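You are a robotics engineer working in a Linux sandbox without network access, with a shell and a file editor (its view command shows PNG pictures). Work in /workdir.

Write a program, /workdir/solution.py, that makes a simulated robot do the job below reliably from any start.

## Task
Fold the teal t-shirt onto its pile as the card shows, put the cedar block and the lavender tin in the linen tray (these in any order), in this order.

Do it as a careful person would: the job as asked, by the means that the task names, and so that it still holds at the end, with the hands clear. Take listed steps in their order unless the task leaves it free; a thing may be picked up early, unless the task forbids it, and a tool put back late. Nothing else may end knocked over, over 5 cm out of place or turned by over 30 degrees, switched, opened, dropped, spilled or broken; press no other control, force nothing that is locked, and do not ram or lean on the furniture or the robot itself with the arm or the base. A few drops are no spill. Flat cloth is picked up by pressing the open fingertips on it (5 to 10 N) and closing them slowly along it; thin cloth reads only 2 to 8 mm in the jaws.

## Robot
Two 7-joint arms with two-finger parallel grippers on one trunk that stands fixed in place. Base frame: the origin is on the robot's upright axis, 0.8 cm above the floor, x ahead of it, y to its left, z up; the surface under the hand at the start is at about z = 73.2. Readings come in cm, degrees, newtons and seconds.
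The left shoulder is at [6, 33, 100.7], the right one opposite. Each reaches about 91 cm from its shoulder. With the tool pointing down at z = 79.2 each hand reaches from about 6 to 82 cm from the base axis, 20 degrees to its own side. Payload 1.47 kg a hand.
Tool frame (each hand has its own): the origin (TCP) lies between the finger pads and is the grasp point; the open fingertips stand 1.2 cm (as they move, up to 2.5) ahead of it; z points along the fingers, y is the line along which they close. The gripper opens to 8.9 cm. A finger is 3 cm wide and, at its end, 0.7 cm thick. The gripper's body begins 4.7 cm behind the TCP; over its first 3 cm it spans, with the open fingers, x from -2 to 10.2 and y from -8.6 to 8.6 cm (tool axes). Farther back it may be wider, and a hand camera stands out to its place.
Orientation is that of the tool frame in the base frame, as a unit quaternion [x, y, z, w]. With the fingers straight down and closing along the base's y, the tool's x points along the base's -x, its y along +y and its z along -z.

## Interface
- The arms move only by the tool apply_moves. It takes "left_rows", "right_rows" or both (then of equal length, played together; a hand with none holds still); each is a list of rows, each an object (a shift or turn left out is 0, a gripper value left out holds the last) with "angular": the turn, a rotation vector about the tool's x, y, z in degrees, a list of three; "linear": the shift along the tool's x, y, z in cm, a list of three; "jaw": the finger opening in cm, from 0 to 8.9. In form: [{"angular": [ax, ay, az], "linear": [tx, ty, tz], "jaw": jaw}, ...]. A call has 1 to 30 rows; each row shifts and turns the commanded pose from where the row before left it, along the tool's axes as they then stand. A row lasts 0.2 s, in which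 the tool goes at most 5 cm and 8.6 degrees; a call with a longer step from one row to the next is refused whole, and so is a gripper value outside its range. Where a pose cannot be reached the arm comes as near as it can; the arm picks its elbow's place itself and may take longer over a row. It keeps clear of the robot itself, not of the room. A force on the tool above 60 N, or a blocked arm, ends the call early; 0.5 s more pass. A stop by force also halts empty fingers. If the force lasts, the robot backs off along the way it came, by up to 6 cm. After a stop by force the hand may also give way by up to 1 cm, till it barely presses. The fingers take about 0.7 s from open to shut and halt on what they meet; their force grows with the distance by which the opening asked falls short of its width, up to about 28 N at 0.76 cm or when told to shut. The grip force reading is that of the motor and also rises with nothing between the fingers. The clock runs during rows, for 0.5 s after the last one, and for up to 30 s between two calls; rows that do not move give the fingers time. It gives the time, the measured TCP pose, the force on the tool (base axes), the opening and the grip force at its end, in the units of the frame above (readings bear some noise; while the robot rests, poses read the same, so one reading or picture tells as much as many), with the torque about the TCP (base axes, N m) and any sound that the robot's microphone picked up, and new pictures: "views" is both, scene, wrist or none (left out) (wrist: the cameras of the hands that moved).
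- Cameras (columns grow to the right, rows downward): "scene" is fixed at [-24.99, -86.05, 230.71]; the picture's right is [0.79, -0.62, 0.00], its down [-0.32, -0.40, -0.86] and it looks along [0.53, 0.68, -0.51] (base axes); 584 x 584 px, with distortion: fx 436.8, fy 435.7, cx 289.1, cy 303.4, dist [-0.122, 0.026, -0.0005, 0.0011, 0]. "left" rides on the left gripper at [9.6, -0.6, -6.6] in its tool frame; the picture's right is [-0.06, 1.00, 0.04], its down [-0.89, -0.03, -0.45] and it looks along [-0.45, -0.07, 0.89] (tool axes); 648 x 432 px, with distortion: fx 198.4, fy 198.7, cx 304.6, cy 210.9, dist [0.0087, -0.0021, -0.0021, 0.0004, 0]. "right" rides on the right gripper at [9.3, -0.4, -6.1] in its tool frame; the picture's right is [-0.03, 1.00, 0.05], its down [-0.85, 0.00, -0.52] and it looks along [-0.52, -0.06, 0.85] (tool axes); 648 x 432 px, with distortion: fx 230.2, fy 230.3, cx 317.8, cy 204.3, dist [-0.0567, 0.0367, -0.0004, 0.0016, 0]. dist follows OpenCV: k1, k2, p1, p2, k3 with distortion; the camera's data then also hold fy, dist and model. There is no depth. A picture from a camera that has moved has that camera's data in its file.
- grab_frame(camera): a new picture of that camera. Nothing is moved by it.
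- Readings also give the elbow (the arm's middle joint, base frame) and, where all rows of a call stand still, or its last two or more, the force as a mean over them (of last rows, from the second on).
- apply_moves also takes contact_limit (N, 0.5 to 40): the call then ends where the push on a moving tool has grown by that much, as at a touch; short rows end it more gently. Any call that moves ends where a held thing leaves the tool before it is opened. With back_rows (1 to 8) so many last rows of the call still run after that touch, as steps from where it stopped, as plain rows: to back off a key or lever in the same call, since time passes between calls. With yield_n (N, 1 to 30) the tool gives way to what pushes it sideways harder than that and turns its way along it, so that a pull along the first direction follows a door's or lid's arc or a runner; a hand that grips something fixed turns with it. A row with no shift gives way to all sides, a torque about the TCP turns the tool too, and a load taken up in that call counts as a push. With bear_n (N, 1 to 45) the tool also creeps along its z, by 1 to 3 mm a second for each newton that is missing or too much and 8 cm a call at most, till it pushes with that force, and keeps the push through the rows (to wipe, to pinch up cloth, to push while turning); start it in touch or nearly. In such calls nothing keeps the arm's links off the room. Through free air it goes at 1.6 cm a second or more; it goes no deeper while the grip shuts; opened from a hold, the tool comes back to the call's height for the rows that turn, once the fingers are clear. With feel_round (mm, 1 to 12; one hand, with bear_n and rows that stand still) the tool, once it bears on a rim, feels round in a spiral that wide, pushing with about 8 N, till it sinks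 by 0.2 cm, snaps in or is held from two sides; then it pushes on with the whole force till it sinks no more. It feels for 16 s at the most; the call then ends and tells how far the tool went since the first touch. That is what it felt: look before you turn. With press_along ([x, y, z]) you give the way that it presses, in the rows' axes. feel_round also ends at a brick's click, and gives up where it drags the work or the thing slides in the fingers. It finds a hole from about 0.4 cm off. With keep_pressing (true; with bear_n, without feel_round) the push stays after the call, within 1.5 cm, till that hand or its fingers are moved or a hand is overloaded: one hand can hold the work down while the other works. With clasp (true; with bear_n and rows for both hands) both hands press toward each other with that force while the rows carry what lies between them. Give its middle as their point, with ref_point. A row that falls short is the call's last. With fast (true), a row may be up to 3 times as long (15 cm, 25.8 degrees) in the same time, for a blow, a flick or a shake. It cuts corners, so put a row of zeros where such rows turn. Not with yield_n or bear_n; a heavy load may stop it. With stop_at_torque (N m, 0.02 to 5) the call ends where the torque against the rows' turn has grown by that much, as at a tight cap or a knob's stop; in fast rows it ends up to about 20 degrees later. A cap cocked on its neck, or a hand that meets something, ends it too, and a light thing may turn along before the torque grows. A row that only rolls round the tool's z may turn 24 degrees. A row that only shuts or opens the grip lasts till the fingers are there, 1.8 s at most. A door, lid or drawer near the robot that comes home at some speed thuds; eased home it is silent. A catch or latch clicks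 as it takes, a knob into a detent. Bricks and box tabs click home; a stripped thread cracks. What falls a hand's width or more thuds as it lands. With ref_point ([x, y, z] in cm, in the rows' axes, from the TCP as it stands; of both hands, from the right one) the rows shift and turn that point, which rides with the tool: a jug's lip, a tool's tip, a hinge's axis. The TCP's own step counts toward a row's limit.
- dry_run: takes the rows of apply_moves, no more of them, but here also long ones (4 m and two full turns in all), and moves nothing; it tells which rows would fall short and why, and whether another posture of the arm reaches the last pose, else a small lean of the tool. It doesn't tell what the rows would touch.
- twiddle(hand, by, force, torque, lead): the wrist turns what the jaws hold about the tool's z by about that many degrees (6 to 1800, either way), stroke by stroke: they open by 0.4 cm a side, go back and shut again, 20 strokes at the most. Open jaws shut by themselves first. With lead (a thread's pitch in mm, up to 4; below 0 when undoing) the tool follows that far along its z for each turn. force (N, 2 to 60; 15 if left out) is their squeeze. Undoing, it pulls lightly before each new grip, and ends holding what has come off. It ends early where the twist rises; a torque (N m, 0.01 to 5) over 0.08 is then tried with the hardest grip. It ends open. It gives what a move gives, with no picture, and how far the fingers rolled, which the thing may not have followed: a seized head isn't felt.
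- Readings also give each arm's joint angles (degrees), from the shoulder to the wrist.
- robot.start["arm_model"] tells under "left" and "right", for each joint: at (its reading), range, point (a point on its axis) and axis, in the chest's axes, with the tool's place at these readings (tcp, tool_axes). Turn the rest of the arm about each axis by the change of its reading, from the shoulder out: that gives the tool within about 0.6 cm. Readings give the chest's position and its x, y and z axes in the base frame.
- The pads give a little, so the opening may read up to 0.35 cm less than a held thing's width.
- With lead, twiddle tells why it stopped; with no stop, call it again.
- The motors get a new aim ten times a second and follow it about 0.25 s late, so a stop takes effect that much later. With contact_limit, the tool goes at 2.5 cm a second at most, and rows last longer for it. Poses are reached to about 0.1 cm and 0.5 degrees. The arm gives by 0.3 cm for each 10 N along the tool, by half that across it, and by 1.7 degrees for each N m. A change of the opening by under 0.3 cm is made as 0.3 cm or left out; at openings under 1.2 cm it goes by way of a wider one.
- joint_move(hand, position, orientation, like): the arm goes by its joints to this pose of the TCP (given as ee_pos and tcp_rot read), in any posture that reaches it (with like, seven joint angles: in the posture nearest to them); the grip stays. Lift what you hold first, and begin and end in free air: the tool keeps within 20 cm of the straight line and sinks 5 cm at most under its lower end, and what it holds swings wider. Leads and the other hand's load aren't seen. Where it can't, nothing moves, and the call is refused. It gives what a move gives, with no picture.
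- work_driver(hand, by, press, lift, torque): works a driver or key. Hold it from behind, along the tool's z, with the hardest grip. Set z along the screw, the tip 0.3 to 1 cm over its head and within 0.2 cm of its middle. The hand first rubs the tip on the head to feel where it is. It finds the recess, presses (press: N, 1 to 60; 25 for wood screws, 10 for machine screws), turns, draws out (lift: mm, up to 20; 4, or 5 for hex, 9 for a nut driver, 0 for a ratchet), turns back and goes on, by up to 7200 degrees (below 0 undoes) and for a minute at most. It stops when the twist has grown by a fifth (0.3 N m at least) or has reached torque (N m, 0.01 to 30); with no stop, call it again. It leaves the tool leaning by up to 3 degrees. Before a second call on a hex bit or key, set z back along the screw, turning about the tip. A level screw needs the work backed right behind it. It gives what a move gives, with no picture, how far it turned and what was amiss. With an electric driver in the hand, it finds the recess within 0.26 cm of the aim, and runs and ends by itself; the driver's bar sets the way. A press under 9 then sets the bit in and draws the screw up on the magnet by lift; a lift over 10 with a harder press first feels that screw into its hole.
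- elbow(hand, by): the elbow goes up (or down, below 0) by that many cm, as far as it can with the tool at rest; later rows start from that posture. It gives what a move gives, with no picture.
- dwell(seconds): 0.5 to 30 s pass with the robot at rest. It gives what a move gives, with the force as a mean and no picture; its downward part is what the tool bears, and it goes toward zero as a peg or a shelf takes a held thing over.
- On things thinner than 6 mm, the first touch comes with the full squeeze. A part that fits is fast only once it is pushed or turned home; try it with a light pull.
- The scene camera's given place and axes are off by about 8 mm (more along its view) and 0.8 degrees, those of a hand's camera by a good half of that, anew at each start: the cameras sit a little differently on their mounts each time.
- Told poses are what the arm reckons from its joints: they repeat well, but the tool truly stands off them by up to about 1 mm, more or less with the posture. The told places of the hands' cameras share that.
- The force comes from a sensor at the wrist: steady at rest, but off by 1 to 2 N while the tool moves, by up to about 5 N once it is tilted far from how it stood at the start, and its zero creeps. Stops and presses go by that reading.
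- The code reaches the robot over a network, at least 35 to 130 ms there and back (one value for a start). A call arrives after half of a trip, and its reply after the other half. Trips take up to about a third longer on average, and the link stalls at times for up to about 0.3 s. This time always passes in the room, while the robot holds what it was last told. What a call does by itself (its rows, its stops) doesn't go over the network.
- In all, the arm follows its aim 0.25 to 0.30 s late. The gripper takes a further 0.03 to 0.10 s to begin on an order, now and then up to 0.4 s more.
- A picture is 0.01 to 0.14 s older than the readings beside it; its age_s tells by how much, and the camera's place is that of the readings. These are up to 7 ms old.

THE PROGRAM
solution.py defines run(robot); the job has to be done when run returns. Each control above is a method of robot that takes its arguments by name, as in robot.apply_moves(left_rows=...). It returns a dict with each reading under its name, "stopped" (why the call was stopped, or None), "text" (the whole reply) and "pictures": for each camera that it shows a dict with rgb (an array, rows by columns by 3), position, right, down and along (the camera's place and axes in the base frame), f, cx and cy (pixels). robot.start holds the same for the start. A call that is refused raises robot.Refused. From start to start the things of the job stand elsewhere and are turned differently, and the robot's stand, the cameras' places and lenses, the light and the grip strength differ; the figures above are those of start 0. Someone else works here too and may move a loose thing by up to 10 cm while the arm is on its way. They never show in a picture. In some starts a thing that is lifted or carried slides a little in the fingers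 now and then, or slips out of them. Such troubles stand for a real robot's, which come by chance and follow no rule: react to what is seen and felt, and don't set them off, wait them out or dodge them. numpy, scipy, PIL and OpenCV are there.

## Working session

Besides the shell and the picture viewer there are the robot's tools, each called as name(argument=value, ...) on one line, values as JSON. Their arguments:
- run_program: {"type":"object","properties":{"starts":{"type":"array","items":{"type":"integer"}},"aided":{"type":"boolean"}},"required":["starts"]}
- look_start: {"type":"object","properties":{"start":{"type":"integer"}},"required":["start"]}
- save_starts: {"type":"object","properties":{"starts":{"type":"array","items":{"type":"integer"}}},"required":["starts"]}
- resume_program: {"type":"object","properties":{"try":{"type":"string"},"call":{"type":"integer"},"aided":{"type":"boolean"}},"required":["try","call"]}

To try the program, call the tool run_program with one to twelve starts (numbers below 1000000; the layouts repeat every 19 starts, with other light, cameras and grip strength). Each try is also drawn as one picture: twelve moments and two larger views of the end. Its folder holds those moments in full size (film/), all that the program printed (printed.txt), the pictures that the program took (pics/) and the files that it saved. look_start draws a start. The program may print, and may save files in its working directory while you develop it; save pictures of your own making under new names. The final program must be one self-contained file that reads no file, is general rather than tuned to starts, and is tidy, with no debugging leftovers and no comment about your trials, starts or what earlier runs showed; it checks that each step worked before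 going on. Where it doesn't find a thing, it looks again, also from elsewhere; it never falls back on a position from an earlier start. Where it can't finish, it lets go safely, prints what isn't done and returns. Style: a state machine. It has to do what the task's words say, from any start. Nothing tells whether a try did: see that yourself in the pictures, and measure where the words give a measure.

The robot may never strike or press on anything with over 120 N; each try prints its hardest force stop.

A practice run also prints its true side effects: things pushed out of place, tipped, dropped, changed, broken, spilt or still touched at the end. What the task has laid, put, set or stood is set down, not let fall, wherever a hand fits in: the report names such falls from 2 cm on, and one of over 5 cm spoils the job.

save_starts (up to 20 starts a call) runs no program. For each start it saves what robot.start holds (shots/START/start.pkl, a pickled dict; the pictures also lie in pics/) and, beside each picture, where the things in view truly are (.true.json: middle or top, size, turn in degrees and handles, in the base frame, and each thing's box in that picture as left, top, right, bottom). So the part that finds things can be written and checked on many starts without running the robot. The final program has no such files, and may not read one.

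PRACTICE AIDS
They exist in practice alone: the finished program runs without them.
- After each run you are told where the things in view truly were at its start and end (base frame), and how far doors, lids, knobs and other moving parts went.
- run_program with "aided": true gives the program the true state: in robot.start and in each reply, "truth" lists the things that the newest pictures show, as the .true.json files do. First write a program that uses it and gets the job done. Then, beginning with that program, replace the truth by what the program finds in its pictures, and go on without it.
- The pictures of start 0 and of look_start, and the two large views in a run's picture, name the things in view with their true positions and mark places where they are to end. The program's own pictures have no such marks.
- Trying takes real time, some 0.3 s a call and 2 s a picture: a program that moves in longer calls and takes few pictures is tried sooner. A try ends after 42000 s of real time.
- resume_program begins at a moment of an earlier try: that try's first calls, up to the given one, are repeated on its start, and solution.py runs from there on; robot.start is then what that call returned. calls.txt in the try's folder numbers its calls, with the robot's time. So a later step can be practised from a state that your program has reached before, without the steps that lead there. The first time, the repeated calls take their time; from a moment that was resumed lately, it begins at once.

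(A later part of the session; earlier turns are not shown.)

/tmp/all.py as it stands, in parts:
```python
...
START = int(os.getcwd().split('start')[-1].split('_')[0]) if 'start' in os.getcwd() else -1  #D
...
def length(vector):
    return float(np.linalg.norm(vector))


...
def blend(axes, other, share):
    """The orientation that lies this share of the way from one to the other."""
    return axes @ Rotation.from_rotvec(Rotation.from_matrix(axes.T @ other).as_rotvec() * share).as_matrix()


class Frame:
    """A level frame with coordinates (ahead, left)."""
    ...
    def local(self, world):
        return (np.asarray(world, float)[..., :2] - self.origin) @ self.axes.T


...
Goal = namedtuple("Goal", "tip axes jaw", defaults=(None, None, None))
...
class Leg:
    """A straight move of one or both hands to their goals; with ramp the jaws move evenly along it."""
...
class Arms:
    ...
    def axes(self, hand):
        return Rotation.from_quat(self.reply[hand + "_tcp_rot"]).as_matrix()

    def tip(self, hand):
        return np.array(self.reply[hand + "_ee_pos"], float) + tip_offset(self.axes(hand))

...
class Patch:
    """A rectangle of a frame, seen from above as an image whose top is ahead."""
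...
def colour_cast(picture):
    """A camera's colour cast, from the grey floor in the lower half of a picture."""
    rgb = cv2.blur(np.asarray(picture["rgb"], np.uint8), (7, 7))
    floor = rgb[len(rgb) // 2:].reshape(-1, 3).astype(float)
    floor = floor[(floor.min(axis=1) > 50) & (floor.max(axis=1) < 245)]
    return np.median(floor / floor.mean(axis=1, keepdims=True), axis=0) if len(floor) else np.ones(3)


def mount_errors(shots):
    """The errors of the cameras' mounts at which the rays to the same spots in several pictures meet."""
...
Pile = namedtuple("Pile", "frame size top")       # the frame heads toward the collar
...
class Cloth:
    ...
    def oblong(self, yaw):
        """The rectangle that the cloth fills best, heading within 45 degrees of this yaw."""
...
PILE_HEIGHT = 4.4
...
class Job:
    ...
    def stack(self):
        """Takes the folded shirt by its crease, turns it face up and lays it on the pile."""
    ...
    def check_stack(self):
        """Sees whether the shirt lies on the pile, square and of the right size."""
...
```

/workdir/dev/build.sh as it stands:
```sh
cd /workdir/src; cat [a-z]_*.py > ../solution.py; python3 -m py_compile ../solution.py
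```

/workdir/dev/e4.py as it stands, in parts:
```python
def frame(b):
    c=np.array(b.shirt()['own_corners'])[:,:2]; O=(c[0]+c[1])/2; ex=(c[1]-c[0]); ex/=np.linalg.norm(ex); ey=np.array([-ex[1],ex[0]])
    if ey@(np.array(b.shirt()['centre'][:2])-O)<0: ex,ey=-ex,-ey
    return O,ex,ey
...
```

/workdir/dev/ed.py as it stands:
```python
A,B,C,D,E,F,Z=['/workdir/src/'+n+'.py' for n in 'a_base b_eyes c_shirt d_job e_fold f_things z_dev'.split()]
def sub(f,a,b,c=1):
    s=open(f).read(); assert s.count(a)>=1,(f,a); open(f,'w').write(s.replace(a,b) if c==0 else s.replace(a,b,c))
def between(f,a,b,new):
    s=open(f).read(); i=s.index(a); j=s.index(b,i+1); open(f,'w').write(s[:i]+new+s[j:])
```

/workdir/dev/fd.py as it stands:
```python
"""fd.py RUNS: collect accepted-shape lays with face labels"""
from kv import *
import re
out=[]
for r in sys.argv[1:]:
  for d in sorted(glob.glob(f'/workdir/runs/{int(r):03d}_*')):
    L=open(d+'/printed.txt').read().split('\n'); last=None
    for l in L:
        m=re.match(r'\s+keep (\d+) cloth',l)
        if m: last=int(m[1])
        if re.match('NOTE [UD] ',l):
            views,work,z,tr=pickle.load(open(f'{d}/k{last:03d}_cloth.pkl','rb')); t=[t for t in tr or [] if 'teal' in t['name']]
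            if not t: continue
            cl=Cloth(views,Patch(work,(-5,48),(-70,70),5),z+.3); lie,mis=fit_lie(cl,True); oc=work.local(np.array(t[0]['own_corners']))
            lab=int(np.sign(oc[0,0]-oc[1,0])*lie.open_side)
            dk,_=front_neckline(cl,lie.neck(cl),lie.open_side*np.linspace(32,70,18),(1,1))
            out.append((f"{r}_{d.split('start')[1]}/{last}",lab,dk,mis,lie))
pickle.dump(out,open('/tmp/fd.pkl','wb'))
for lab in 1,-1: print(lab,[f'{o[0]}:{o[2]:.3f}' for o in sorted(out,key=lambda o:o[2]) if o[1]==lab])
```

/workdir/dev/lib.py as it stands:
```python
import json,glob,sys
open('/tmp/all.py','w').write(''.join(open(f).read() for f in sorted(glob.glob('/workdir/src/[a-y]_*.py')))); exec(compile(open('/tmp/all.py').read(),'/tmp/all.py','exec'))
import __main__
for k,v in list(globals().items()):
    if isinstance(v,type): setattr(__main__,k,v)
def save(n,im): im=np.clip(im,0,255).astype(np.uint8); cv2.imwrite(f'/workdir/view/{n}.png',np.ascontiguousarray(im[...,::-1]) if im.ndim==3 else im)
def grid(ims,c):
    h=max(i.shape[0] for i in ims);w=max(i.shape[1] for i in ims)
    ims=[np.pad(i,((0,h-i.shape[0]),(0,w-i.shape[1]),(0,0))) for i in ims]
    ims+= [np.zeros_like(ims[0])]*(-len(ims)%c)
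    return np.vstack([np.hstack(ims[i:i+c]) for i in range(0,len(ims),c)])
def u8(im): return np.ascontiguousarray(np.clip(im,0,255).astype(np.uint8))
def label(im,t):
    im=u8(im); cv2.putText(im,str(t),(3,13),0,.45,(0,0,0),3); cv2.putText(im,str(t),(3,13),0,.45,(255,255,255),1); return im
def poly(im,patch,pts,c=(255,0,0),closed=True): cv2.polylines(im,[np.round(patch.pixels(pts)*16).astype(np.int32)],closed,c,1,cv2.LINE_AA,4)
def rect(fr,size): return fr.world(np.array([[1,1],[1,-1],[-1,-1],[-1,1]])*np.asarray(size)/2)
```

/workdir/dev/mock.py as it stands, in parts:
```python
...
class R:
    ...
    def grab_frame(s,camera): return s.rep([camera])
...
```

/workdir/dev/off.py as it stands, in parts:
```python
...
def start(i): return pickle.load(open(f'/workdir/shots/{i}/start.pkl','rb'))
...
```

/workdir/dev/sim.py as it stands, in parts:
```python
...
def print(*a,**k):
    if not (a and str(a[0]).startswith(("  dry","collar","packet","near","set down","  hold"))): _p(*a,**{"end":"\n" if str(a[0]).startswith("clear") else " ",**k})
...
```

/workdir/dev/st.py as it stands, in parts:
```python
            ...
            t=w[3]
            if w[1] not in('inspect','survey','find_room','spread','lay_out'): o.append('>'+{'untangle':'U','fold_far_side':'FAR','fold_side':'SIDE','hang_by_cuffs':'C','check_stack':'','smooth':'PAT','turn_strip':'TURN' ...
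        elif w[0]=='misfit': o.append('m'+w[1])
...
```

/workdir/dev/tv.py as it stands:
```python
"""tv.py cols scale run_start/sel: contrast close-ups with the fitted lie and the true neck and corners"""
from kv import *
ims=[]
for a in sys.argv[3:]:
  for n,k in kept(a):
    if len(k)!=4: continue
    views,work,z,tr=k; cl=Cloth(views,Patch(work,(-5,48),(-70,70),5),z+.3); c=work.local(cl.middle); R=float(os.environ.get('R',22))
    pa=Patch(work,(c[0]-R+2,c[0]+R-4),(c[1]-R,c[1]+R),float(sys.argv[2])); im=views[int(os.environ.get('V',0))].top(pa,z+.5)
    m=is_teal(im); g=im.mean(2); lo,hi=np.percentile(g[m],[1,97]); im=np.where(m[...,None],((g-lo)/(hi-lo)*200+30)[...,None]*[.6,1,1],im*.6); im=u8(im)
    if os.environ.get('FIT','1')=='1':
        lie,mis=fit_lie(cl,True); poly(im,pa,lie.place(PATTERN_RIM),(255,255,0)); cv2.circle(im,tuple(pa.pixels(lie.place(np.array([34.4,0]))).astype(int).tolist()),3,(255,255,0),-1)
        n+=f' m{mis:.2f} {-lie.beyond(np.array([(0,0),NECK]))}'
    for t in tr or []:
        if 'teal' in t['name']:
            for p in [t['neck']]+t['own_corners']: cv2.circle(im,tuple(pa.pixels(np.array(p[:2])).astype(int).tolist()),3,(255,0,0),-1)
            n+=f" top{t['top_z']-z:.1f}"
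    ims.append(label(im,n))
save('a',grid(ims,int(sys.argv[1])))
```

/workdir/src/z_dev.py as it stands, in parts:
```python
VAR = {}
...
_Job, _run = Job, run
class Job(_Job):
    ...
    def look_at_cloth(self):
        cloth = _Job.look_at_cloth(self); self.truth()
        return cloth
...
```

```bash
cd /workdir/dev; sed -i "s/'lay_out')/'lay_out','judge_lie','judge_folds')/" st.py; python3 st.py 27; python3 hf.py 27;  R=14 FIT=0 python3 tv.py 5 12 $(for s in 51 52 53 54 55 56 57 58 59 60 62 63; do echo 27_$s/final@-1:; done)
```

```text
51: >U 33.1 32.8 32.3 m0.33 >C >U 40.3 m0.15 >Sl-66 m0.19 D -0.9 0.7 >SIDE [34.2 16.1] 0.84 m0.54 >U 40.4 >U 38.3 m0.15 >C 40.8 m0.19 >Sr-67 m0.17 D -0.4 -1.2 >SIDE [33.2 15.5] 0.88 >TURN [33.5 15.6] 0.89 >HEM drift -0.9 [17.7 16.] 0.9 >stack > [-9.4 -8.1] [8.9 7.6] [18. 15.8] 0.9 yaw 2 top8.6 neck 0.13 -0.1 >PAT > [-9.6 -8.1] [8.7 7.6] [18. 15.8] 0.9 yaw 2 top7.5 neck 0.11 0.2 >take_stock Not done: the lavender tin is not in the tray. Not done: the cedar block is not in the tray. t 525.1
52: >U 38.1 m0.14 >Sr68 m0.59 >Sr-19 m0.12 D 0.6 -0.0 >SIDE [34.1 16.] 0.9 >TURN [34.6 15.9] 0.9 >HEM drift -1.1 [18.2 16.] 0.9 >stack > [-8.8 -7.8] [9.5 8.4] [18. 16.1] 0.89 yaw 2 top8.7 neck 0.11 0.5 >PAT > [-9.1 -7.6] [9. 8.6] [18. 15.8] 0.9 yaw 2 top7.4 neck 0.12 0.5 >take_stock Not done: the lavender tin is not in the tray. Not done: the cedar block is not in the tray. t 272.1
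53: >U 41.4 m0.12 >Sr68 m0.78 >Sr-19 m0.27 D -1.8 -1.2 >Sr-17 m0.66 >Sr-17 m0.24 D -1.5 1.1 >U 40.4 m0.15 >Sr69 m0.7 >Sr-22 m0.24 D -1.7 -0.4 >Sr-11 m0.59 >Sr-17 m0.2 D -0.9 0.2 >SIDE [32.6 14.1] 0.9 >TURN [33.3 13.5] 0.93 >HEM drift -0.7 [17.1 14.] 0.92 >stack > [-8.5 -7.8] [9.4 6.5] [17.9 14.3] 0.9 yaw -1 top8.7 neck 0.1 1.1 >PAT > [-8.6 -7.6] [9.3 6.7] [18. 14.4] 0.9 yaw 0 top7.4 neck 0.11 1.2 >take_stock Not done: the lavender tin is not in the tray. Not done: the cedar block is not in the tray. t 476.0
54: >U 40.4 m0.13 >Sr68 m0.23 U -2.0 -0.5 >Sr-16 m0.1 D -0.0 -1.4 >SIDE [33.9 14.] 0.89 >TURN [34. 14.1] 0.9 >HEM drift 0.9 [17.7 14.9] 0.87 >stack > [-9.4 -7.6] [9.5 7.8] [18.4 15.4] 0.89 yaw 4 top9.1 neck 0.12 0.1 >PAT > [-9.3 -7.6] [9.1 7.9] [18.3 15.6] 0.88 yaw 2 top7.3 neck 0.14 0.1 >take_stock Not done: the lavender tin is not in the tray. Not done: the cedar block is not in the tray. t 283.3
55: >U 40.5 m0.18 >C 37.0 m0.49 >Sr-60 m0.21 U -1.1 -1.7 >Sr-20 m0.21 U 0.8 -2.7 >Sr-32 m0.1 D -0.9 -0.1 >SIDE [33.4 14.4] 0.93 >TURN [33.9 14.4] 0.92 >HEM drift -0.2 [17.8 14.4] 0.92 >stack > [-8.9 -7.4] [9.4 7.3] [18.1 14.7] 0.9 yaw 1 top9.0 neck 0.13 0.1 >PAT > [-9.1 -7.3] [8.9 7.5] [17.9 14.9] 0.9 yaw 2 top7.6 neck 0.13 -0.5 >take_stock Not done: the lavender tin is not in the tray. Not done: the cedar block is not in the tray. t 343.9
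56: >U 36.0 m0.34 >C 41.9 m0.21 >Sr-69 m0.19 D -0.3 -2.6 >Sr-22 m0.15 U -0.1 0.2 >Sr-25 m0.15 D -0.2 0.4 >SIDE [33.1 13.9] 0.94 >TURN [34.4 14.3] 0.91 >HEM drift -0.3 [17.9 14.4] 0.92 >stack > [-9.4 -7.7] [9.1 7.3] [18. 14.5] 0.92 yaw 4 top9.1 neck 0.07 1.5 >PAT > [-9.6 -7.6] [8.4 7.4] [17.9 14.4] 0.91 yaw 4 top7.5 neck 0.15 1.2 >take_stock Not done: the lavender tin is not in the tray. Not done: the cedar block is not in the tray. t 319.9
57: >U 38.1 m0.32 >C 42.1 m0.27 >Sr-69 m0.3 >Sr-22 m0.2 D -1.1 -2.7 >Sr-25 m0.18 D 1.0 0.2 >SIDE [33.8 15.3] 0.89 >TURN [33.5 15.] 0.94 >HEM drift 2.4 [17.2 16.5] 0.89 >stack > [-8.9 -8.5] [9.3 7.9] [18. 16.5] 0.88 yaw 2 top8.6 neck 0.11 1.8 >PAT > [-8.8 -8.6] [9. 8.1] [17.6 16.8] 0.89 yaw 1 top7.4 neck 0.12 1.5 >take_stock Not done: the lavender tin is not in the tray. Not done: the cedar block is not in the tray. t 326.1
58: >U 43.1 m0.19 >C 38.6 m0.23 >U 40.9 m0.28 >C 33.7 m0.39 >Sr-76 m0.25 U -2.5 -4.0 >Sr-15 m0.22 D 3.0 -2.5 >Sr-32 m0.25 D -0.9 -2.7 >Sr-32 m0.17 U 1.7 -0.8 >U 40.3 m0.22 >Sl-69 m0.16 D 0.1 0.6 >SIDE [34.6 14.1] 0.91 >TURN [34.2 13.9] 0.93 >HEM drift 1.3 [17.7 14.4] 0.92 >stack > [-9.2 -7.1] [8.8 7.1] [18. 14.] 0.91 yaw -4 top8.9 neck 0.13 0.1 >PAT > [-9.3 -7.1] [8.3 7.1] [17.5 14.2] 0.91 yaw -2 top7.6 neck 0.12 -0.3 >take_stock Not done: the lavender tin is not in the tray. Not done: the cedar block is not in the tray. t 481.4
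59: >U 42.6 m0.18 >Sl-72 m0.21 U 0.2 0.7 >Sl21 m0.11 D 1.2 0.2 >SIDE [33.5 15.3] 0.93 >TURN [34.7 15.2] 0.91 >HEM drift 1.0 [18.1 15.4] 0.91 >stack > [-8.8 -7.7] [9.6 7.4] [18.3 15.1] 0.89 yaw -2 top8.6 neck 0.11 -1.9 >fetch Not done: the t-shirt is not folded onto its pile. Not done: the lavender tin is not in the tray. Not done: the cedar block is not in the tray. t 237.4
60: >U 41.1 m0.11 >Sr67 m0.62 >Sr-23 m0.24 D -3.1 -0.2 >Sr-13 m0.16 U 1.9 -1.0 >Sr-22 m0.26 D -3.0 0.1 >U 40.2 m0.3 >C 41.8 m0.18 >U 39.6 >U !in untangle: a pinch took no cloth! >U Not done: the t-shirt is not folded onto its pile. Not done: the lavender tin is not in the tray. Not done: the cedar block is not in the tray. t 342.4
62: >U 38.2 m0.09 >Sr68 m0.21 D -0.4 -0.5 >SIDE [32.3 14.4] 0.91 >TURN [32.7 15.1] 0.89 >HEM drift -1.6 [16.4 15.9] 0.88 >stack > [-9. -8.2] [8.5 7.3] [17.2 15.4] 0.9 yaw -2 top8.9 neck 0.01 -1.8 >fetch Not done: the t-shirt is not folded onto its pile. Not done: the lavender tin is not in the tray. Not done: the cedar block is not in the tray. t 221.8
63: >U 37.9 m0.12 >C >U 41.7 m0.14 >Sr70 m0.12 D -0.9 -0.1 >SIDE [33.6 13.7] 0.92 >TURN [33.7 14.] 0.92 >HEM drift -0.1 [17.5 14.6] 0.88 >stack > [-8.8 -7.5] [9.5 6.8] [18. 14.1] 0.93 yaw 2 top8.3 neck 0.1 0.2 >PAT > [-8.8 -7.4] [9. 7.] [17.7 14.4] 0.92 yaw 2 top7.5 neck 0.14 -0.1 >take_stock Not done: the lavender tin is not in the tray. Not done: the cedar block is not in the tray. t 299.2
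                 yaw   hem@  | neck0 l  neck1 a l | hemc0 l l   hemc1 a a l l | w_hem w_col off | after
27/51   yaw  -20 [52.5  5.6] neck [33.1  0.3] d[-11.8  -0.7]  hem dl[-1.4 -0.7] a[3.2 3.6] w[12.9 14.7 15.7] mid[-0.1 -0.4  0. ] -> [17.6 16.1] dyaw-0 crease-neck 14.1
27/52   yaw  -18 [52.1  4.2] neck [33.9 -0.7] d[-11.7  -0.4]  hem dl[-1.3 -1.4] a[3.5 2.1] w[13.8 15.  15.8] mid[-0.  -0.  -0.1] -> [18.2 15.9] dyaw0 crease-neck 14.7
27/53   yaw  -18 [55.4  7.7] neck [32.9 -0.7] d[-11.   -0.6]  hem dl[0.2 2.1] a[1.6 1.4] w[12.2 13.3 13.2] mid[-0.2  0.1 -0.1] -> [17.2 14. ] dyaw2 crease-neck 15.6
27/54   yaw  -16 [52.6  6.4] neck [33.2 -0.8] d[-11.5   1.1]  hem dl[0.7 1. ] a[3.4 1.6] w[11.1 13.7 14.1] mid[0.1 0.1 0.1] -> [17.8 14.9] dyaw4 crease-neck 14.7
27/55   yaw  -18 [52.6  5.8] neck [33.3  0.1] d[-11.5   0.2]  hem dl[-0.1  0.1] a[2.9 2.7] w[12.8 13.8 14.2] mid[ 0.1 -0.1 -0. ] -> [17.9 14.4] dyaw3 crease-neck 14.5
27/56   yaw  -19 [54.  8.] neck [33.8 -1. ] d[-12.    0.1]  hem dl[-0.4 -0.3] a[2.9 3. ] w[13.3 13.7 14.2] mid[ 0.2 -0.  -0. ] -> [17.9 14.4] dyaw0 crease-neck 14.3
27/57   yaw  -20 [53.6  7.4] neck [33.  -1.2] d[-11.4   2.6]  hem dl[2.3 4.3] a[0.8 1.9] w[14.4 14.9 14.7] mid[0.1 0.1 0.1] -> [17.2 16.5] dyaw0 crease-neck 15.7
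27/58   yaw   18 [54.3 -5.7] neck [33.6 -0.3] d[-11.7   2. ]  hem dl[1.6 1.7] a[2.4 1.6] w[13.2 13.7 13.3] mid[-0.1 -0.  -0.3] -> [17.7 14.3] dyaw4 crease-neck 15.0
27/59   yaw   20 [53.3 -7.4] neck [33.9  1. ] d[-11.7   1.1]  hem dl[0.5 0.8] a[1.3 3.5] w[14.5 14.8 15. ] mid[-0.4  0.1 -0.1] -> [18.1 15.4] dyaw-2 crease-neck 15.3
27/62   yaw  -18 [54.7  7.5] neck [31.6 -0.3] d[-11.5  -0.9]  hem dl[-1.5 -1.3] a[2.9 2. ] w[12.2 15.  14.1] mid[-0.4  0.  -0.3] -> [16.4 15.9] dyaw-2 crease-neck 13.4
27/63   yaw  -16 [56.2  7.1] neck [33.6 -0.4] d[-11.7   0.1]  hem dl[ 0.9 -0.2] a[1.9 0.8] w[12.2 13.8 13.4] mid[-0.3  0.1 -0.2] -> [17.5 14.6] dyaw0 crease-neck 15.3
```

View /workdir/view/a.png

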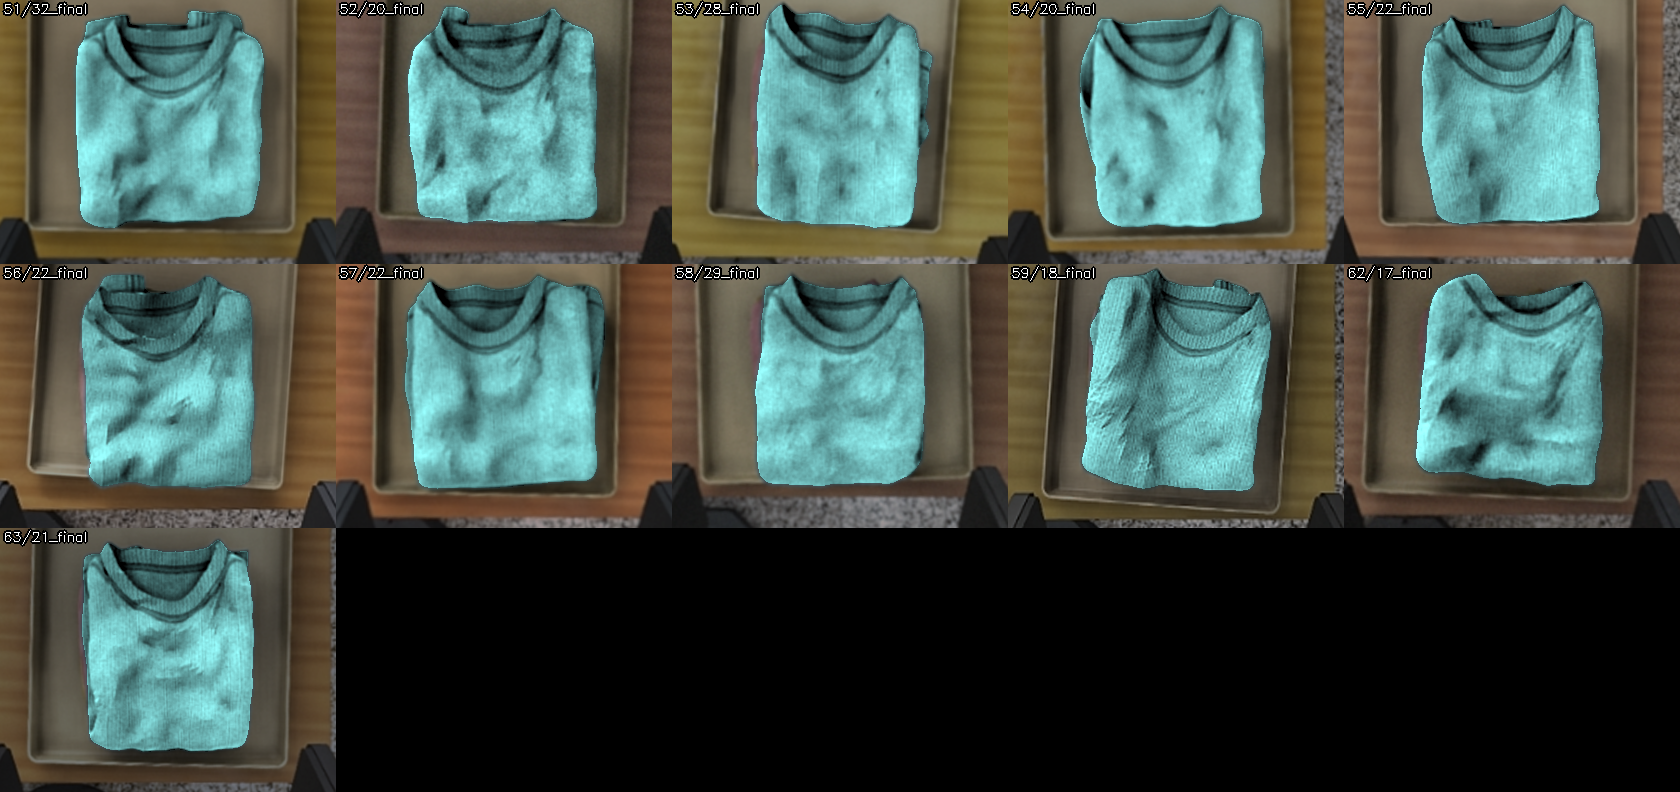

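```bash
cd /workdir/dev; python3 sp.py 27; python3 fd.py 27; R=23 python3 tv.py 5 7.5 27_58/cloth@5:9 27_62/cloth@2:3 27_60/cloth@2:6 27_55/cloth@4:5 27_53/cloth@2:6 27_51/cloth@3:4 27_57/cloth@3:6 27_62/cloth@3:4 27_51/cloth@4:5
```

```text
                       hAl   hIn   cAl   cIn   len  neck   err   crC   crH  hemN  hemF cuffF    lN    lF   lNk
flip 51/14l m0.18      1.5   1.3   0.9   0.7  24.1   1.1   0.1   7.5   8.3 -10.9   1.5  -3.2 -16.1 -15.7  15.9
flip 54/10r m0.22      1.7   2.0  -1.0   1.1  22.5   5.0  -0.0   9.9   8.3  -9.8   2.3  -4.1 -14.6 -14.7  16.1
flip 58/20l m0.16      1.7   1.4   0.7   0.4  24.2   2.4   0.2  10.0   8.2 -11.4   2.1  -2.8 -14.2 -15.5  17.4
flip 59/10l m0.22      1.3   1.3  -0.8   0.4  23.0   1.8  -0.4   9.1   8.8 -10.6   2.1  -2.9 -17.2 -14.1  14.8
flip 62/10r m0.21      1.5   1.5  -2.1   1.6  17.4   2.6  -0.3   9.0   8.1  -9.9   1.6  -4.7 -16.0 -13.9  15.4
flip 63/12r m0.12      0.7   2.0   0.7   0.6  24.8   3.0   0.5   9.9   8.5 -10.7   2.2  -3.0 -14.9 -14.3  16.5
mean                   1.4   1.6  -0.3   0.8  22.7   2.7  -0.0   9.2   8.4 -10.6   2.0  -3.4 -15.5 -14.7  16.0
non  51/23r m0.17      0.7   1.5   1.2   1.8  22.8   1.8  -0.1   9.0   7.8 -10.8   2.4  -3.7 -15.6 -15.9  15.7
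non  55/11r m0.21      0.1   1.5   1.2   0.8  25.1   3.0  -0.1  10.6   8.0 -10.0   2.3  -3.3 -17.0 -17.1  13.4
non  56/11r m0.19      0.4   0.7   1.2   1.1  25.3   1.9  -0.1   9.2   6.4 -10.1   2.6  -4.8 -17.0 -16.1  13.5
non  57/11r m0.30      1.0   1.4   1.1   1.7  23.6   3.5  -0.2   9.1   7.2  -9.6   0.6  -4.7 -15.3 -17.0  14.5
non  58/14r m0.26      2.8   3.3   1.3   1.4  22.7   2.7   0.2   7.7   2.1 -12.6   3.5  -5.3 -15.7 -18.4  10.4
mean                   1.0   1.7   1.2   1.4  23.9   2.6  -0.1   9.1   6.3 -10.6   2.3  -4.4 -16.1 -16.9  13.5
re   52/11r m0.12      1.3   2.0   1.3   1.1  24.5   1.8  -0.0  10.1   8.6 -11.4   1.6  -2.8 -16.5 -16.4  15.8
re   53/11r m0.27      1.7   2.1   0.2   2.3  21.3   4.8  -0.0  11.0   8.6  -9.9   1.7  -2.3 -15.8 -15.0  14.2
re   53/13r m0.23      1.8   1.0   0.3   1.8  20.2   5.5   0.3  11.7   9.2 -10.9   4.2  -2.1 -14.9 -15.1  14.7
re   53/17r m0.23      1.0   2.0   0.8   1.5  24.8   6.9   0.3  12.5   8.8 -10.7   2.0  -1.0 -14.4 -15.9  14.4
re   53/19r m0.20      1.9   1.2   1.4   1.8  18.9   6.1   0.3  12.5   8.8 -11.1   3.3  -1.1 -14.6 -15.8  15.1
re   54/11r m0.10      1.5   2.1   1.4   1.4  24.8   3.2   0.1  11.1   9.5  -8.9   1.9  -1.9 -17.8 -16.2  15.3
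re   55/12r m0.21      1.1   2.1   1.4   1.9  22.4   1.2  -0.3  10.2  11.0  -4.6   3.0  -3.1 -19.0 -15.4  14.9
re   55/13r m0.10      1.6   2.3   1.6   1.9  24.5   3.4   0.3  10.6   9.8  -9.6   3.8  -3.5 -16.9 -16.5  15.8
re   56/12r m0.15      1.3   1.5   1.5   1.0  23.0   1.4  -0.2   9.5  10.6  -8.2   4.8  -3.3 -18.1 -15.8  15.3
re   56/13r m0.15      1.4   1.6   1.3   1.5  24.8   1.9   0.1   9.8   9.4 -10.4   3.7  -3.1 -17.7 -16.7  15.4
re   57/12r m0.20      1.4   2.3   2.0   1.0  23.1   2.5  -0.4   9.5   9.4  -6.5   1.6  -4.6 -19.6 -16.1  13.9
re   57/13r m0.18      1.7   1.7   1.7   1.7  24.0  -0.1  -0.2   9.0   9.0 -10.7   3.4  -3.2 -17.1 -16.6  16.0
re   58/15r m0.23     -0.5   1.9   1.4   1.6  20.5  -0.4   0.1  10.1   8.3  -5.6   2.0  -1.3 -17.8 -13.4  13.8
re   58/16r m0.25     -0.5   0.8   1.5   1.2  25.3   1.3  -0.2   9.3  10.9  -4.2   3.0  -4.3 -19.8 -17.3  13.0
re   58/17r m0.18      1.1   1.1   1.5   1.2  24.7  -0.3  -0.2   9.3   9.9  -8.1   5.2  -2.3 -18.7 -16.2  13.2
re   59/11l m0.11      1.7   2.2   1.5   1.3  24.6   0.2  -0.1   8.9   8.2 -10.3   1.7  -3.1 -17.8 -16.4  15.1
re   60/11r m0.24      1.2   2.1   1.1   1.9  24.2   6.3   0.5  11.1   8.9 -11.0   1.9  -3.7 -15.0 -16.5  14.6
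re   60/12r m0.16      1.3   2.5   1.0   1.1  25.6   1.9  -0.3  11.3   9.4  -8.8   2.2  -0.2 -18.6 -16.7  14.8
re   60/13r m0.26      1.4   2.0   1.2   1.9  25.1   7.2   0.2  12.3   9.1 -11.0   3.9  -3.3 -15.3 -17.0  14.3
mean                   1.2   1.8   1.3   1.5  23.5   2.9   0.0  10.5   9.3  -9.0   2.9  -2.6 -17.1 -16.1  14.7
1 ['27_53/19:0.000', '27_58/20:0.000', '27_60/11:0.000', '27_62/10:0.000', '27_53/11:0.000', '27_53/17:0.000', '27_60/13:0.002', '27_57/13:0.003', '27_52/11:0.004', '27_51/23:0.006', '27_51/14:0.006', '27_63/12:0.008', '27_56/13:0.009', '27_54/11:0.010', '27_55/13:0.010', '27_53/13:0.011', '27_59/11:0.017', '27_58/15:0.019', '27_56/11:0.022', '27_58/17:0.076', '27_55/11:0.096']
-1 ['27_57/12:0.000', '27_58/16:0.010', '27_58/14:0.061', '27_60/12:0.091', '27_56/12:0.137', '27_55/12:0.150', '27_59/10:0.170', '27_54/10:0.180']
```

View /workdir/view/a.png

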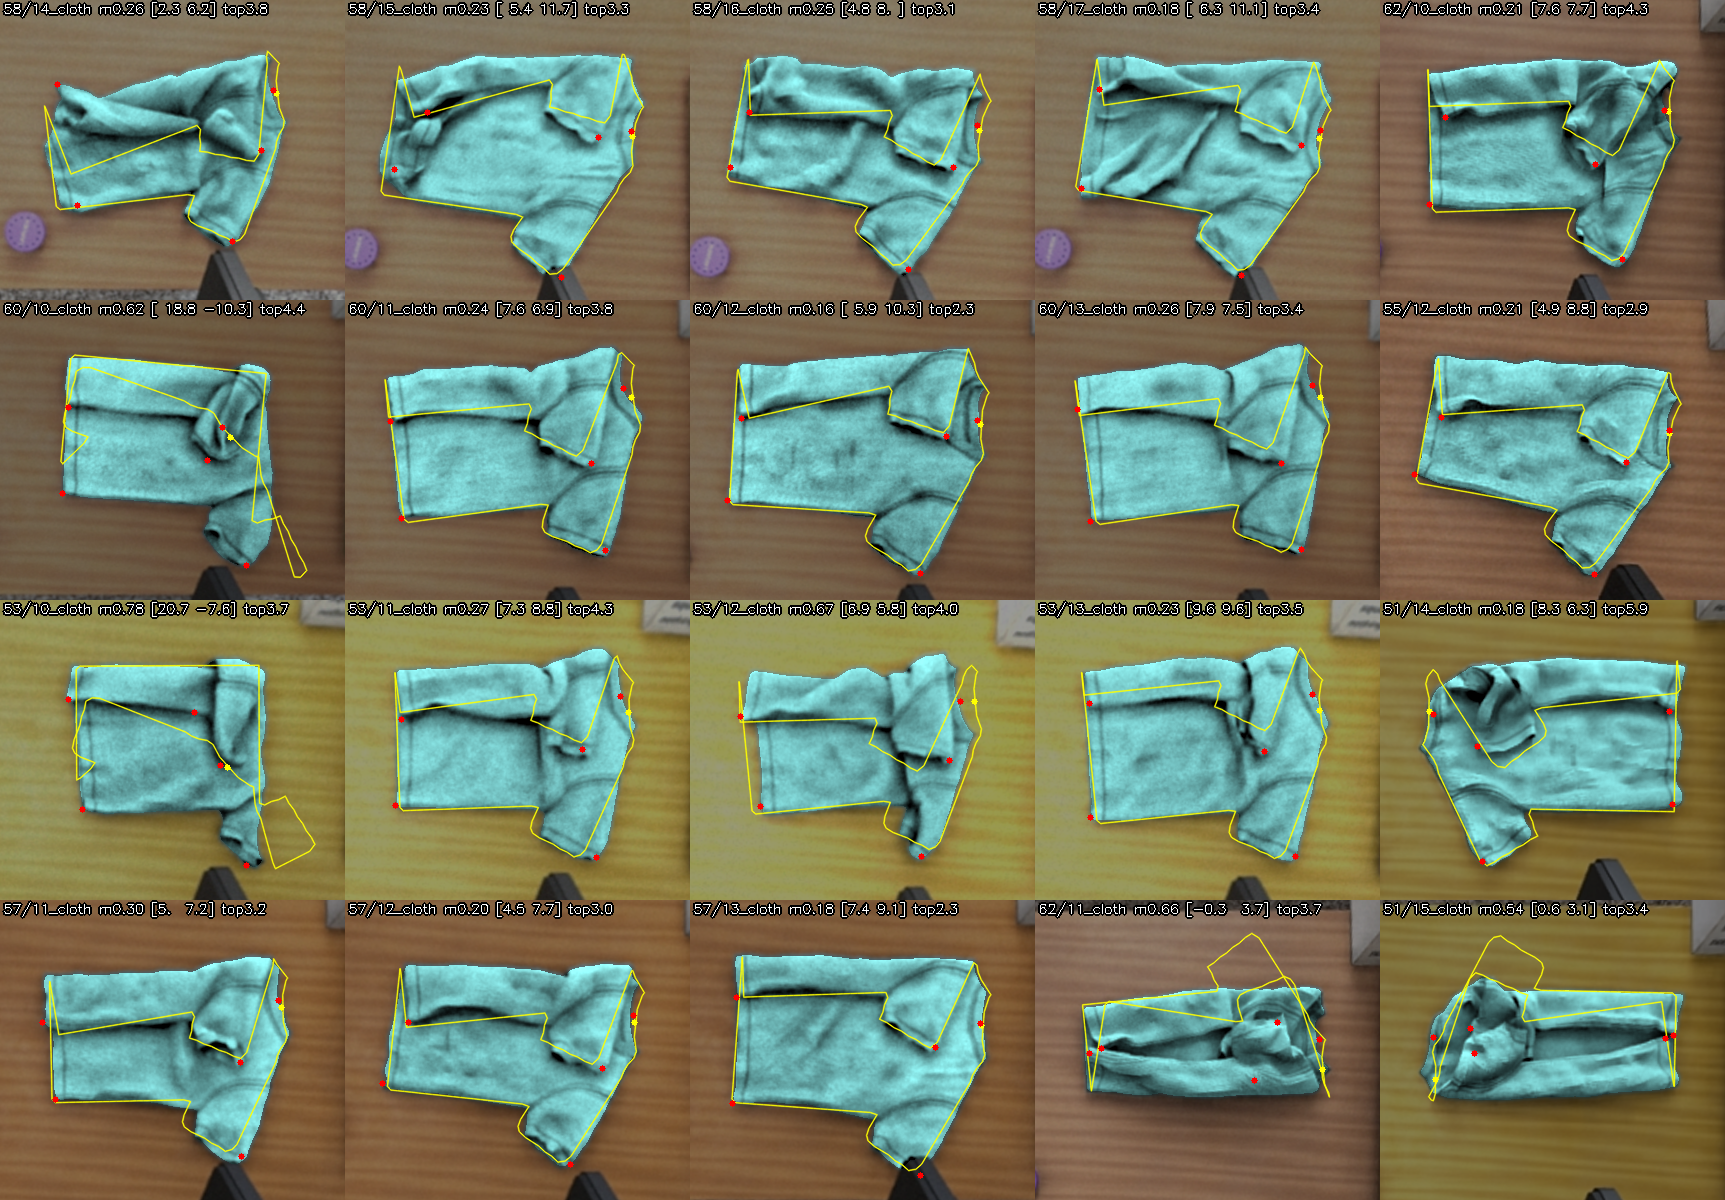

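```bash
cd /workdir/dev; for r in 026_start40 026_start43 027_start56 027_start55 026_start38; do echo == $r; grep -m1 "^z " ../runs/$r/printed.txt | cut -c1-150; grep -m1 -A9 "^stack" ../runs/$r/printed.txt | sed 's/| l [^|]*//' | cut -c1-150; done; python3 - <<'EOF'
import sys; sys.path.insert(0,'/workdir/dev')
from kv import *
for d in sorted(glob.glob('/workdir/runs/02[1-7]_*')):
    o=[]
    for f in sorted(glob.glob(d+'/k0*.pkl')):
        if 'down' in f or 'cloth' in f:
            k=pickle.load(open(f,'rb')); t=[t for t in k[3] or [] if t['name'].startswith('folded baby')]
            if t:
                t=max(t,key=lambda t:t['centre'][2]); c=np.array(t['centre'])
                if not o or length(c-o[-1][1])>.15: o.append((os.path.basename(f)[1:-4],c,round(c[2]-k[2],1),t.get('size')))
    if glob.glob(d+'/k*final.pkl'): print(d[14:],[os.path.basename(x)[1:4] for x in sorted(glob.glob(d+'/k*final.pkl'))],*[f'{a} {c-o[0][1]}' for a,c,h,s in o[1:]],o[0][2:])
EOF
```

```text
== 026_start40
z 73.73 work [50.1  0.2] -2.5 room -30.0 21.2 pile [ 62.1 -42.4] -6.5 [17.2 16. ] [61.  23.9] [63.1 37.3]
stack 45 84
  pinch n12 dt3.1 t382 r4625 | r [60.9 -3.2 75.7] F0 5.8 q[ 59  38 -29 110  37  19  74] 
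  squeeze n8 dt2.1 t384 r4679 | r [63.3 -2.4 74.4] F10 0.72 q[ 55  43 -27 104  38  20  74] 
  carry n49 dt6.6 t390 r4861 | r [ 71.2 -35.   96.6] F1 0.65 q[ 10  35 -18  66   9  76 -65] 
  carry n49 dt11.1 t395 r4993 | r [ 56.3 -41.8  79.9] F1 0.6 q[ -60   30   56  151   26  -40 -130] 
  stack n10 dt4.1 t399 r5061 | r [ 51.5 -41.2  88.1] F1 3.52 q[ 42 -11 -52 140 -13  32 -84] 
STATE check_stack t 398.9
  look n12 dt3.0 t402 r5065 | r [ 56.8 -42.2  94.6] F0 8.88 q[ 27  -9 -38 135  -4  23  -6] 
  keep 26 down
  keep 27 final
== 026_start43
z 74.11 work [50.3  9. ] 6.0 room -23.8 21.8 pile [ 68.2 -27. ] 3.5 [17.3 16. ] [56.3 34.6] [54.8 47.1]
stack 45 -86
  pinch n12 dt3.3 t207 r2081 | r [64.6  7.8 76. ] F1 5.8 q[ 39  54   1  68 -24  50 -10] 
  squeeze n8 dt2.2 t210 r2149 | r [66.9  6.9 75. ] F8 0.88 q[ 37  58   1  64 -24  49 -13] 
  carry n47 dt6.6 t216 r2377 | r [ 78.2 -21.6  97. ] F1 0.77 q[ 14  43 -10  55   8  67  75] 
  carry n47 dt10.6 t220 r2519 | r [ 62.3 -27.5  80.3] F1 0.77 q[  5  23   3 142  10 -30  83] 
  stack n10 dt2.9 t223 r2569 | r [ 57.4 -27.5  88.4] F0 3.43 q[ 63   4 -57 129   5  32  88] 
STATE check_stack t 223.1
  unwind n0 dt225.6 t226 r2571 | r [ 46.7 -35.4  97.1] F1 3.43 q[ 21 -35 -25 151 -22  33  12] 
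  look n5 dt2.3 t228 r2573 | r [ 63.  -27.6  95. ] F0 8.87 q[ 36   2 -30 123   3  24  -3] 
  keep 15 down
== 027_start56
z 74.36 work [51.  -0.4] 5.5 room -30.2 21.9 pile [ 69.2 -42.2] 1.5 [17.2 15.9] [56.9 25.2] [56.3 33.7]
stack 45 -88
  pinch n12 dt3.9 t269 r2959 | r [61.8  5.1 76.1] F1 5.75 q[ 29  45  11  85 -36  43  -8] 
  squeeze n8 dt2.2 t272 r3024 | r [64.4  4.6 75. ] F10 0.85 q[ 28  49  11  80 -36  43 -11] 
  carry n52 dt6.6 t278 r3238 | r [ 74.8 -28.5  97.2] F1 0.71 q[ 3 34 -1 66  2 66 55] 
  carry n52 dt11.6 t283 r3376 | r [ 63.1 -42.6  80.6] F1 0.69 q[-58  34  53 138  24 -27  40] 
  stack n10 dt2.7 t286 r3401 | r [ 58.5 -42.4  88.7] F0 3.52 q[-37   6  27 125   0  34  77] 
STATE check_stack t 285.9
  look n13 dt3.2 t289 r3403 | r [ 63.9 -42.6  95.3] F1 8.88 q[-44   6  34 119  10  27 -24] 
  keep 19 down
  keep 20 final
== 027_start55
z 74.95 work [48.5 -0.1] 1.0 room -28.4 24.7 pile [ 63.9 -41.8] 1.0 [16.9 15.8] [54.4 27.7] [55.9 38.7]
stack 45 -88
  pinch n13 dt4.2 t288 r3187 | r [60.3  3.2 76.8] F1 5.76 q[ 14  44  30  92 -52  47  -1] 
  squeeze n8 dt2.3 t290 r3248 | r [63.1  2.6 75.7] F10 0.77 q[ 14  48  28  87 -53  46  -4] 
  carry n50 dt7.6 t298 r3425 | r [ 72.  -31.3  98. ] F0 0.65 q[-8 34 15 66 -9 74 65] 
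  carry n50 dt13.1 t303 r3603 | r [ 57.9 -42.2  81.3] F0 0.65 q[-66  27  56 150  13 -29  51] 
  stack n10 dt2.7 t306 r3655 | r [ 53.2 -42.   89.2] F1 3.43 q[-138    7  126  136   -5   33   80] 
STATE check_stack t 305.8
  unwind n0 dt309.8 t310 r3659 | r [ 46.7 -40.   97.9] F0 3.43 q[ 18 -35 -28 149 -19  34   3] 
  look n4 dt1.5 t311 r3661 | r [ 58.7 -41.9  95.8] F0 8.88 q[ 34  -7 -44 130   1  25 -13] 
  keep 19 down
== 026_start38
z 73.25 work [48.7  4.3] 1.5 room -24.0 25.2 pile [ 63.4 -32.3] 1.0 [17.2 15.9] [60.9 32.8] [54.9 47.2]
stack 45 -89
  pinch n12 dt3.2 t254 r2718 | r [60.4  2.8 75.1] F0 5.81 q[ 25  42  14  93 -41  39  -6] 
  squeeze n8 dt2.3 t256 r2759 | r [63.1  2.2 73.9] F8 0.8 q[ 24  46  13  88 -41  38  -9] 
  carry n47 dt6.7 t263 r2959 | r [ 73.4 -27.3  96.3] F1 0.73 q[ 5 40 -1 57  1 77 75] 
  carry n47 dt10.7 t267 r3102 | r [ 57.4 -32.6  79.5] F1 0.73 q[ -2  20   3 152   0 -37  88] 
  stack n10 dt2.7 t270 r3154 | r [ 52.7 -32.4  87.6] F1 3.46 q[ -2  -5   3 139   0  30  89] 
STATE check_stack t 269.8
  look n12 dt3.1 t273 r3157 | r [ 58.2 -32.4  94.2] F1 8.89 q[  5  -6  -4 135   0  22   0] 
  keep 17 down
  keep 18 final
021_start106 ['013', '017'] (np.float64(3.4), [16.3, 17.8, 2.0])
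021_start11 ['013', '017'] (np.float64(3.4), [16.3, 17.8, 2.0])
021_start125 ['013', '017'] (np.float64(3.4), [16.3, 17.8, 2.0])
021_start144 ['013', '017'] (np.float64(3.5), [16.3, 17.8, 2.0])
021_start163 ['014', '018'] (np.float64(3.4), [16.3, 17.8, 2.0])
021_start182 ['014', '018'] (np.float64(3.3), [16.3, 17.8, 2.0])
021_start220 ['013', '017'] (np.float64(3.3), [16.3, 17.8, 2.0])
021_start30 ['014', '018'] (np.float64(3.3), [16.3, 17.8, 2.0])
021_start49 ['013', '017'] (np.float64(3.3), [16.3, 17.8, 2.0])
021_start68 ['013', '017'] (np.float64(3.3), [16.3, 17.8, 2.0])
021_start87 ['013', '017'] (np.float64(3.3), [16.3, 17.8, 2.0])
022_start14 ['020', '022'] 019_down [-1.   0.1  0. ] 021_down [-1.3  0.2  0. ] (np.float64(3.4), [16.3, 17.8, 2.0])
022_start2 ['020'] (np.float64(3.4), [16.3, 17.8, 2.0])
022_start6 ['025', '027'] (np.float64(3.4), [16.3, 17.8, 2.0])
023_start0 ['020', '022'] (np.float64(3.4), [16.3, 17.8, 2.0])
023_start2 ['019', '021'] (np.float64(3.5), [16.3, 17.8, 2.0])
026_start38 ['018', '020'] (np.float64(3.3), [16.3, 17.8, 2.0])
026_start39 ['019', '032', '034'] 010_cloth [-0.4 -0.4  0. ] (np.float64(3.4), [16.3, 17.8, 2.0])
026_start40 ['027'] 026_down [-2.1  0.5  0. ] 028_cloth [-2.   0.9  0. ] (np.float64(3.5), [16.3, 17.8, 2.0])
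026_start41 ['018'] (np.float64(3.5), [16.3, 17.8, 2.0])
026_start42 ['018', '020'] (np.float64(3.4), [16.3, 17.8, 2.0])
026_start43 ['016'] 015_down [-1.7 -0.1  0. ] 017_cloth [-2.4 -0.3  0. ] (np.float64(3.4), [16.3, 17.8, 2.0])
026_start44 ['018', '032'] (np.float64(3.4), [16.3, 17.8, 2.0])
026_start45 ['018'] (np.float64(3.4), [16.3, 17.8, 2.0])
026_start46 ['021', '023'] 022_down [-0.4  0.   0. ] 024_cloth [-0.4  1.1  0. ] (np.float64(3.4), [16.3, 17.8, 2.0])
026_start47 ['019', '021'] (np.float64(3.4), [16.3, 17.8, 2.0])
026_start48 ['018', '030', '032'] (np.float64(3.5), [16.3, 17.8, 2.0])
027_start51 ['030', '032'] 029_down [-0.4  0.1  0. ] (np.float64(3.4), [16.3, 17.8, 2.0])
027_start52 ['018', '020'] (np.float64(3.4), [16.3, 17.8, 2.0])
027_start53 ['026', '028'] (np.float64(3.4), [16.3, 17.8, 2.0])
027_start54 ['018', '020'] 017_down [-0.2 -0.1  0. ] (np.float64(3.4), [16.3, 17.8, 2.0])
027_start55 ['020', '022'] (np.float64(3.4), [16.3, 17.8, 2.0])
027_start56 ['020', '022'] 019_down [-1.4  0.   0. ] 021_down [-1.6  0.   0. ] (np.float64(3.3), [16.3, 17.8, 2.0])
027_start57 ['020', '022'] (np.float64(3.4), [16.3, 17.8, 2.0])
027_start58 ['027', '029'] (np.float64(3.4), [16.3, 17.8, 2.0])
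027_start59 ['018'] (np.float64(3.5), [16.3, 17.8, 2.0])
027_start62 ['017'] 016_down [-0.5  0.   0. ] (np.float64(3.5), [16.3, 17.8, 2.0])
027_start63 ['019', '021'] (np.float64(3.4), [16.3, 17.8, 2.0])
```

```bash
cd /workdir/dev; for r in 026_start43 027_start56 026_start40; do grep -B8 -m1 "^STATE stack" ../runs/$r/printed.txt | grep "STATE\|keep"; done; grep -n "" ../runs/026_start43/calls.txt | sed -n 92,108p | cut -c1-110; grep -n "" ../runs/027_start56/calls.txt | sed -n 124,138p | cut -c1-110;  grep -n "" ../runs/026_start40/calls.txt | sed -n 172,186p | cut -c1-110
```

```text
STATE inspect t 194.7
  keep 13 cloth
STATE judge_folds t 199.2
STATE stack t 199.2
STATE inspect t 254.4
  keep 17 cloth
STATE judge_folds t 259.1
STATE stack t 259.1
STATE inspect t 369.0
  keep 24 cloth
STATE judge_folds t 373.4
STATE stack t 373.4
92:92 201.8 s grab_frame
93:93 204.1 s apply_moves
94:94 204.2 s dry_run
95:95 207.4 s apply_moves
96:96 209.6 s apply_moves
97:97 216.2 s apply_moves
98:98 220.2 s apply_moves
99:99 223.1 s apply_moves
100:100 225.6 s joint_move
101:101 227.9 s apply_moves
102:102 228.0 s grab_frame
103:103 228.3 s dry_run
104:104 231.1 s apply_moves
105:105 234.1 s apply_moves
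106:106 237.5 s apply_moves
107:107 241.7 s apply_moves
108:108 246.7 s apply_moves
124:124 254.4 s apply_moves
125:125 255.5 s apply_moves
126:126 259.1 s apply_moves
127:127 259.2 s grab_frame
128:128 259.3 s grab_frame
129:129 259.4 s dry_run
130:130 261.6 s apply_moves
131:131 261.7 s grab_frame
132:132 265.5 s apply_moves
133:133 265.6 s dry_run
134:134 269.4 s apply_moves
135:135 271.6 s apply_moves
136:136 278.2 s apply_moves
137:137 283.2 s apply_moves
138:138 285.9 s apply_moves
172:172 370.0 s apply_moves
173:173 373.4 s apply_moves
174:174 373.4 s grab_frame
175:175 373.5 s grab_frame
176:176 373.6 s dry_run
177:177 375.8 s apply_moves
178:178 375.9 s grab_frame
179:179 378.5 s apply_moves
180:180 378.6 s dry_run
181:181 381.6 s apply_moves
182:182 383.7 s apply_moves
183:183 390.3 s apply_moves
184:184 394.8 s apply_moves
185:185 398.9 s apply_moves
186:186 401.9 s apply_moves
```

```bash
cd /workdir/dev; python3 - <<'EOF'
from ed import *
between(Z,"def run(robot):","    except Exception",'''SOURCES = {43: ('026', 13, [68.2, -27]), 56: ('027', 17, [69.2, -42.2]), 40: ('026', 24, [62.1, -42.4])}
def resumed(robot):
    import __main__
    for k, v in list(globals().items()):
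        if isinstance(v, type): setattr(__main__, k, v)
    r, k, pile = SOURCES[START]; d = f'/workdir/runs/{r}_start{START}/'
    j = Job(robot); shots = pickle.load(open(d + 'k001_survey.pkl', 'rb'))[0]
    j.errors = mount_errors(shots); j.casts = {hand: colour_cast(picture) for hand, picture in shots[-2:]}
    _, j.work, z, _ = pickle.load(open(d + f'k{k:03d}_cloth.pkl', 'rb')); j.z = z - 1.05; j.folds = 3
    j.table = Patch(j.work, (-5, 48), (-70, 70), 5); j.pile = Pile(Frame(pile, 0), None, j.z + PILE_HEIGHT)
    j.cloth = j.look_at_cloth(); j.oblong = j.cloth.oblong(j.work.yaw)
    def probe():
        T = robot.grab_frame(camera='scene')['truth']; f = lambda p: np.append(j.pile.frame.local(p), p[2] - j.pile.top)
        print('  PROBE tip', f(j.arms.tip('right')), *[f(t['centre']) for t in T if t['name'].startswith('folded')], *[(f(t['own_corners'][0]), f(t['own_corners'][1]), f(t['neck'])) for t in T if 'teal' in t['name']])
    def carry(hands, *legs):
        _Job.carry(j, hands, *legs[:4])
        for leg in legs[4:]:
            g = leg.goals['right']; t, a = j.arms.tip('right'), j.arms.axes('right')
            for s in .5, 1:
                _Job.carry(j, hands, Leg({'right': Goal(t + (g.tip - t) * s, blend(a, g.axes, s))}, step=2.5)); probe()
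    if PROBE: j.carry = carry
    j.stack(); probe(); j.check_stack()

PROBE = True
def run(robot):
    import traceback
    globals().update(VAR); print('VAR', VAR)
    try:
        resumed(robot) if robot.start['time_s'] > 1 else _run(robot)
''')
EOF
sh build.sh
```

```text
(no output)
```

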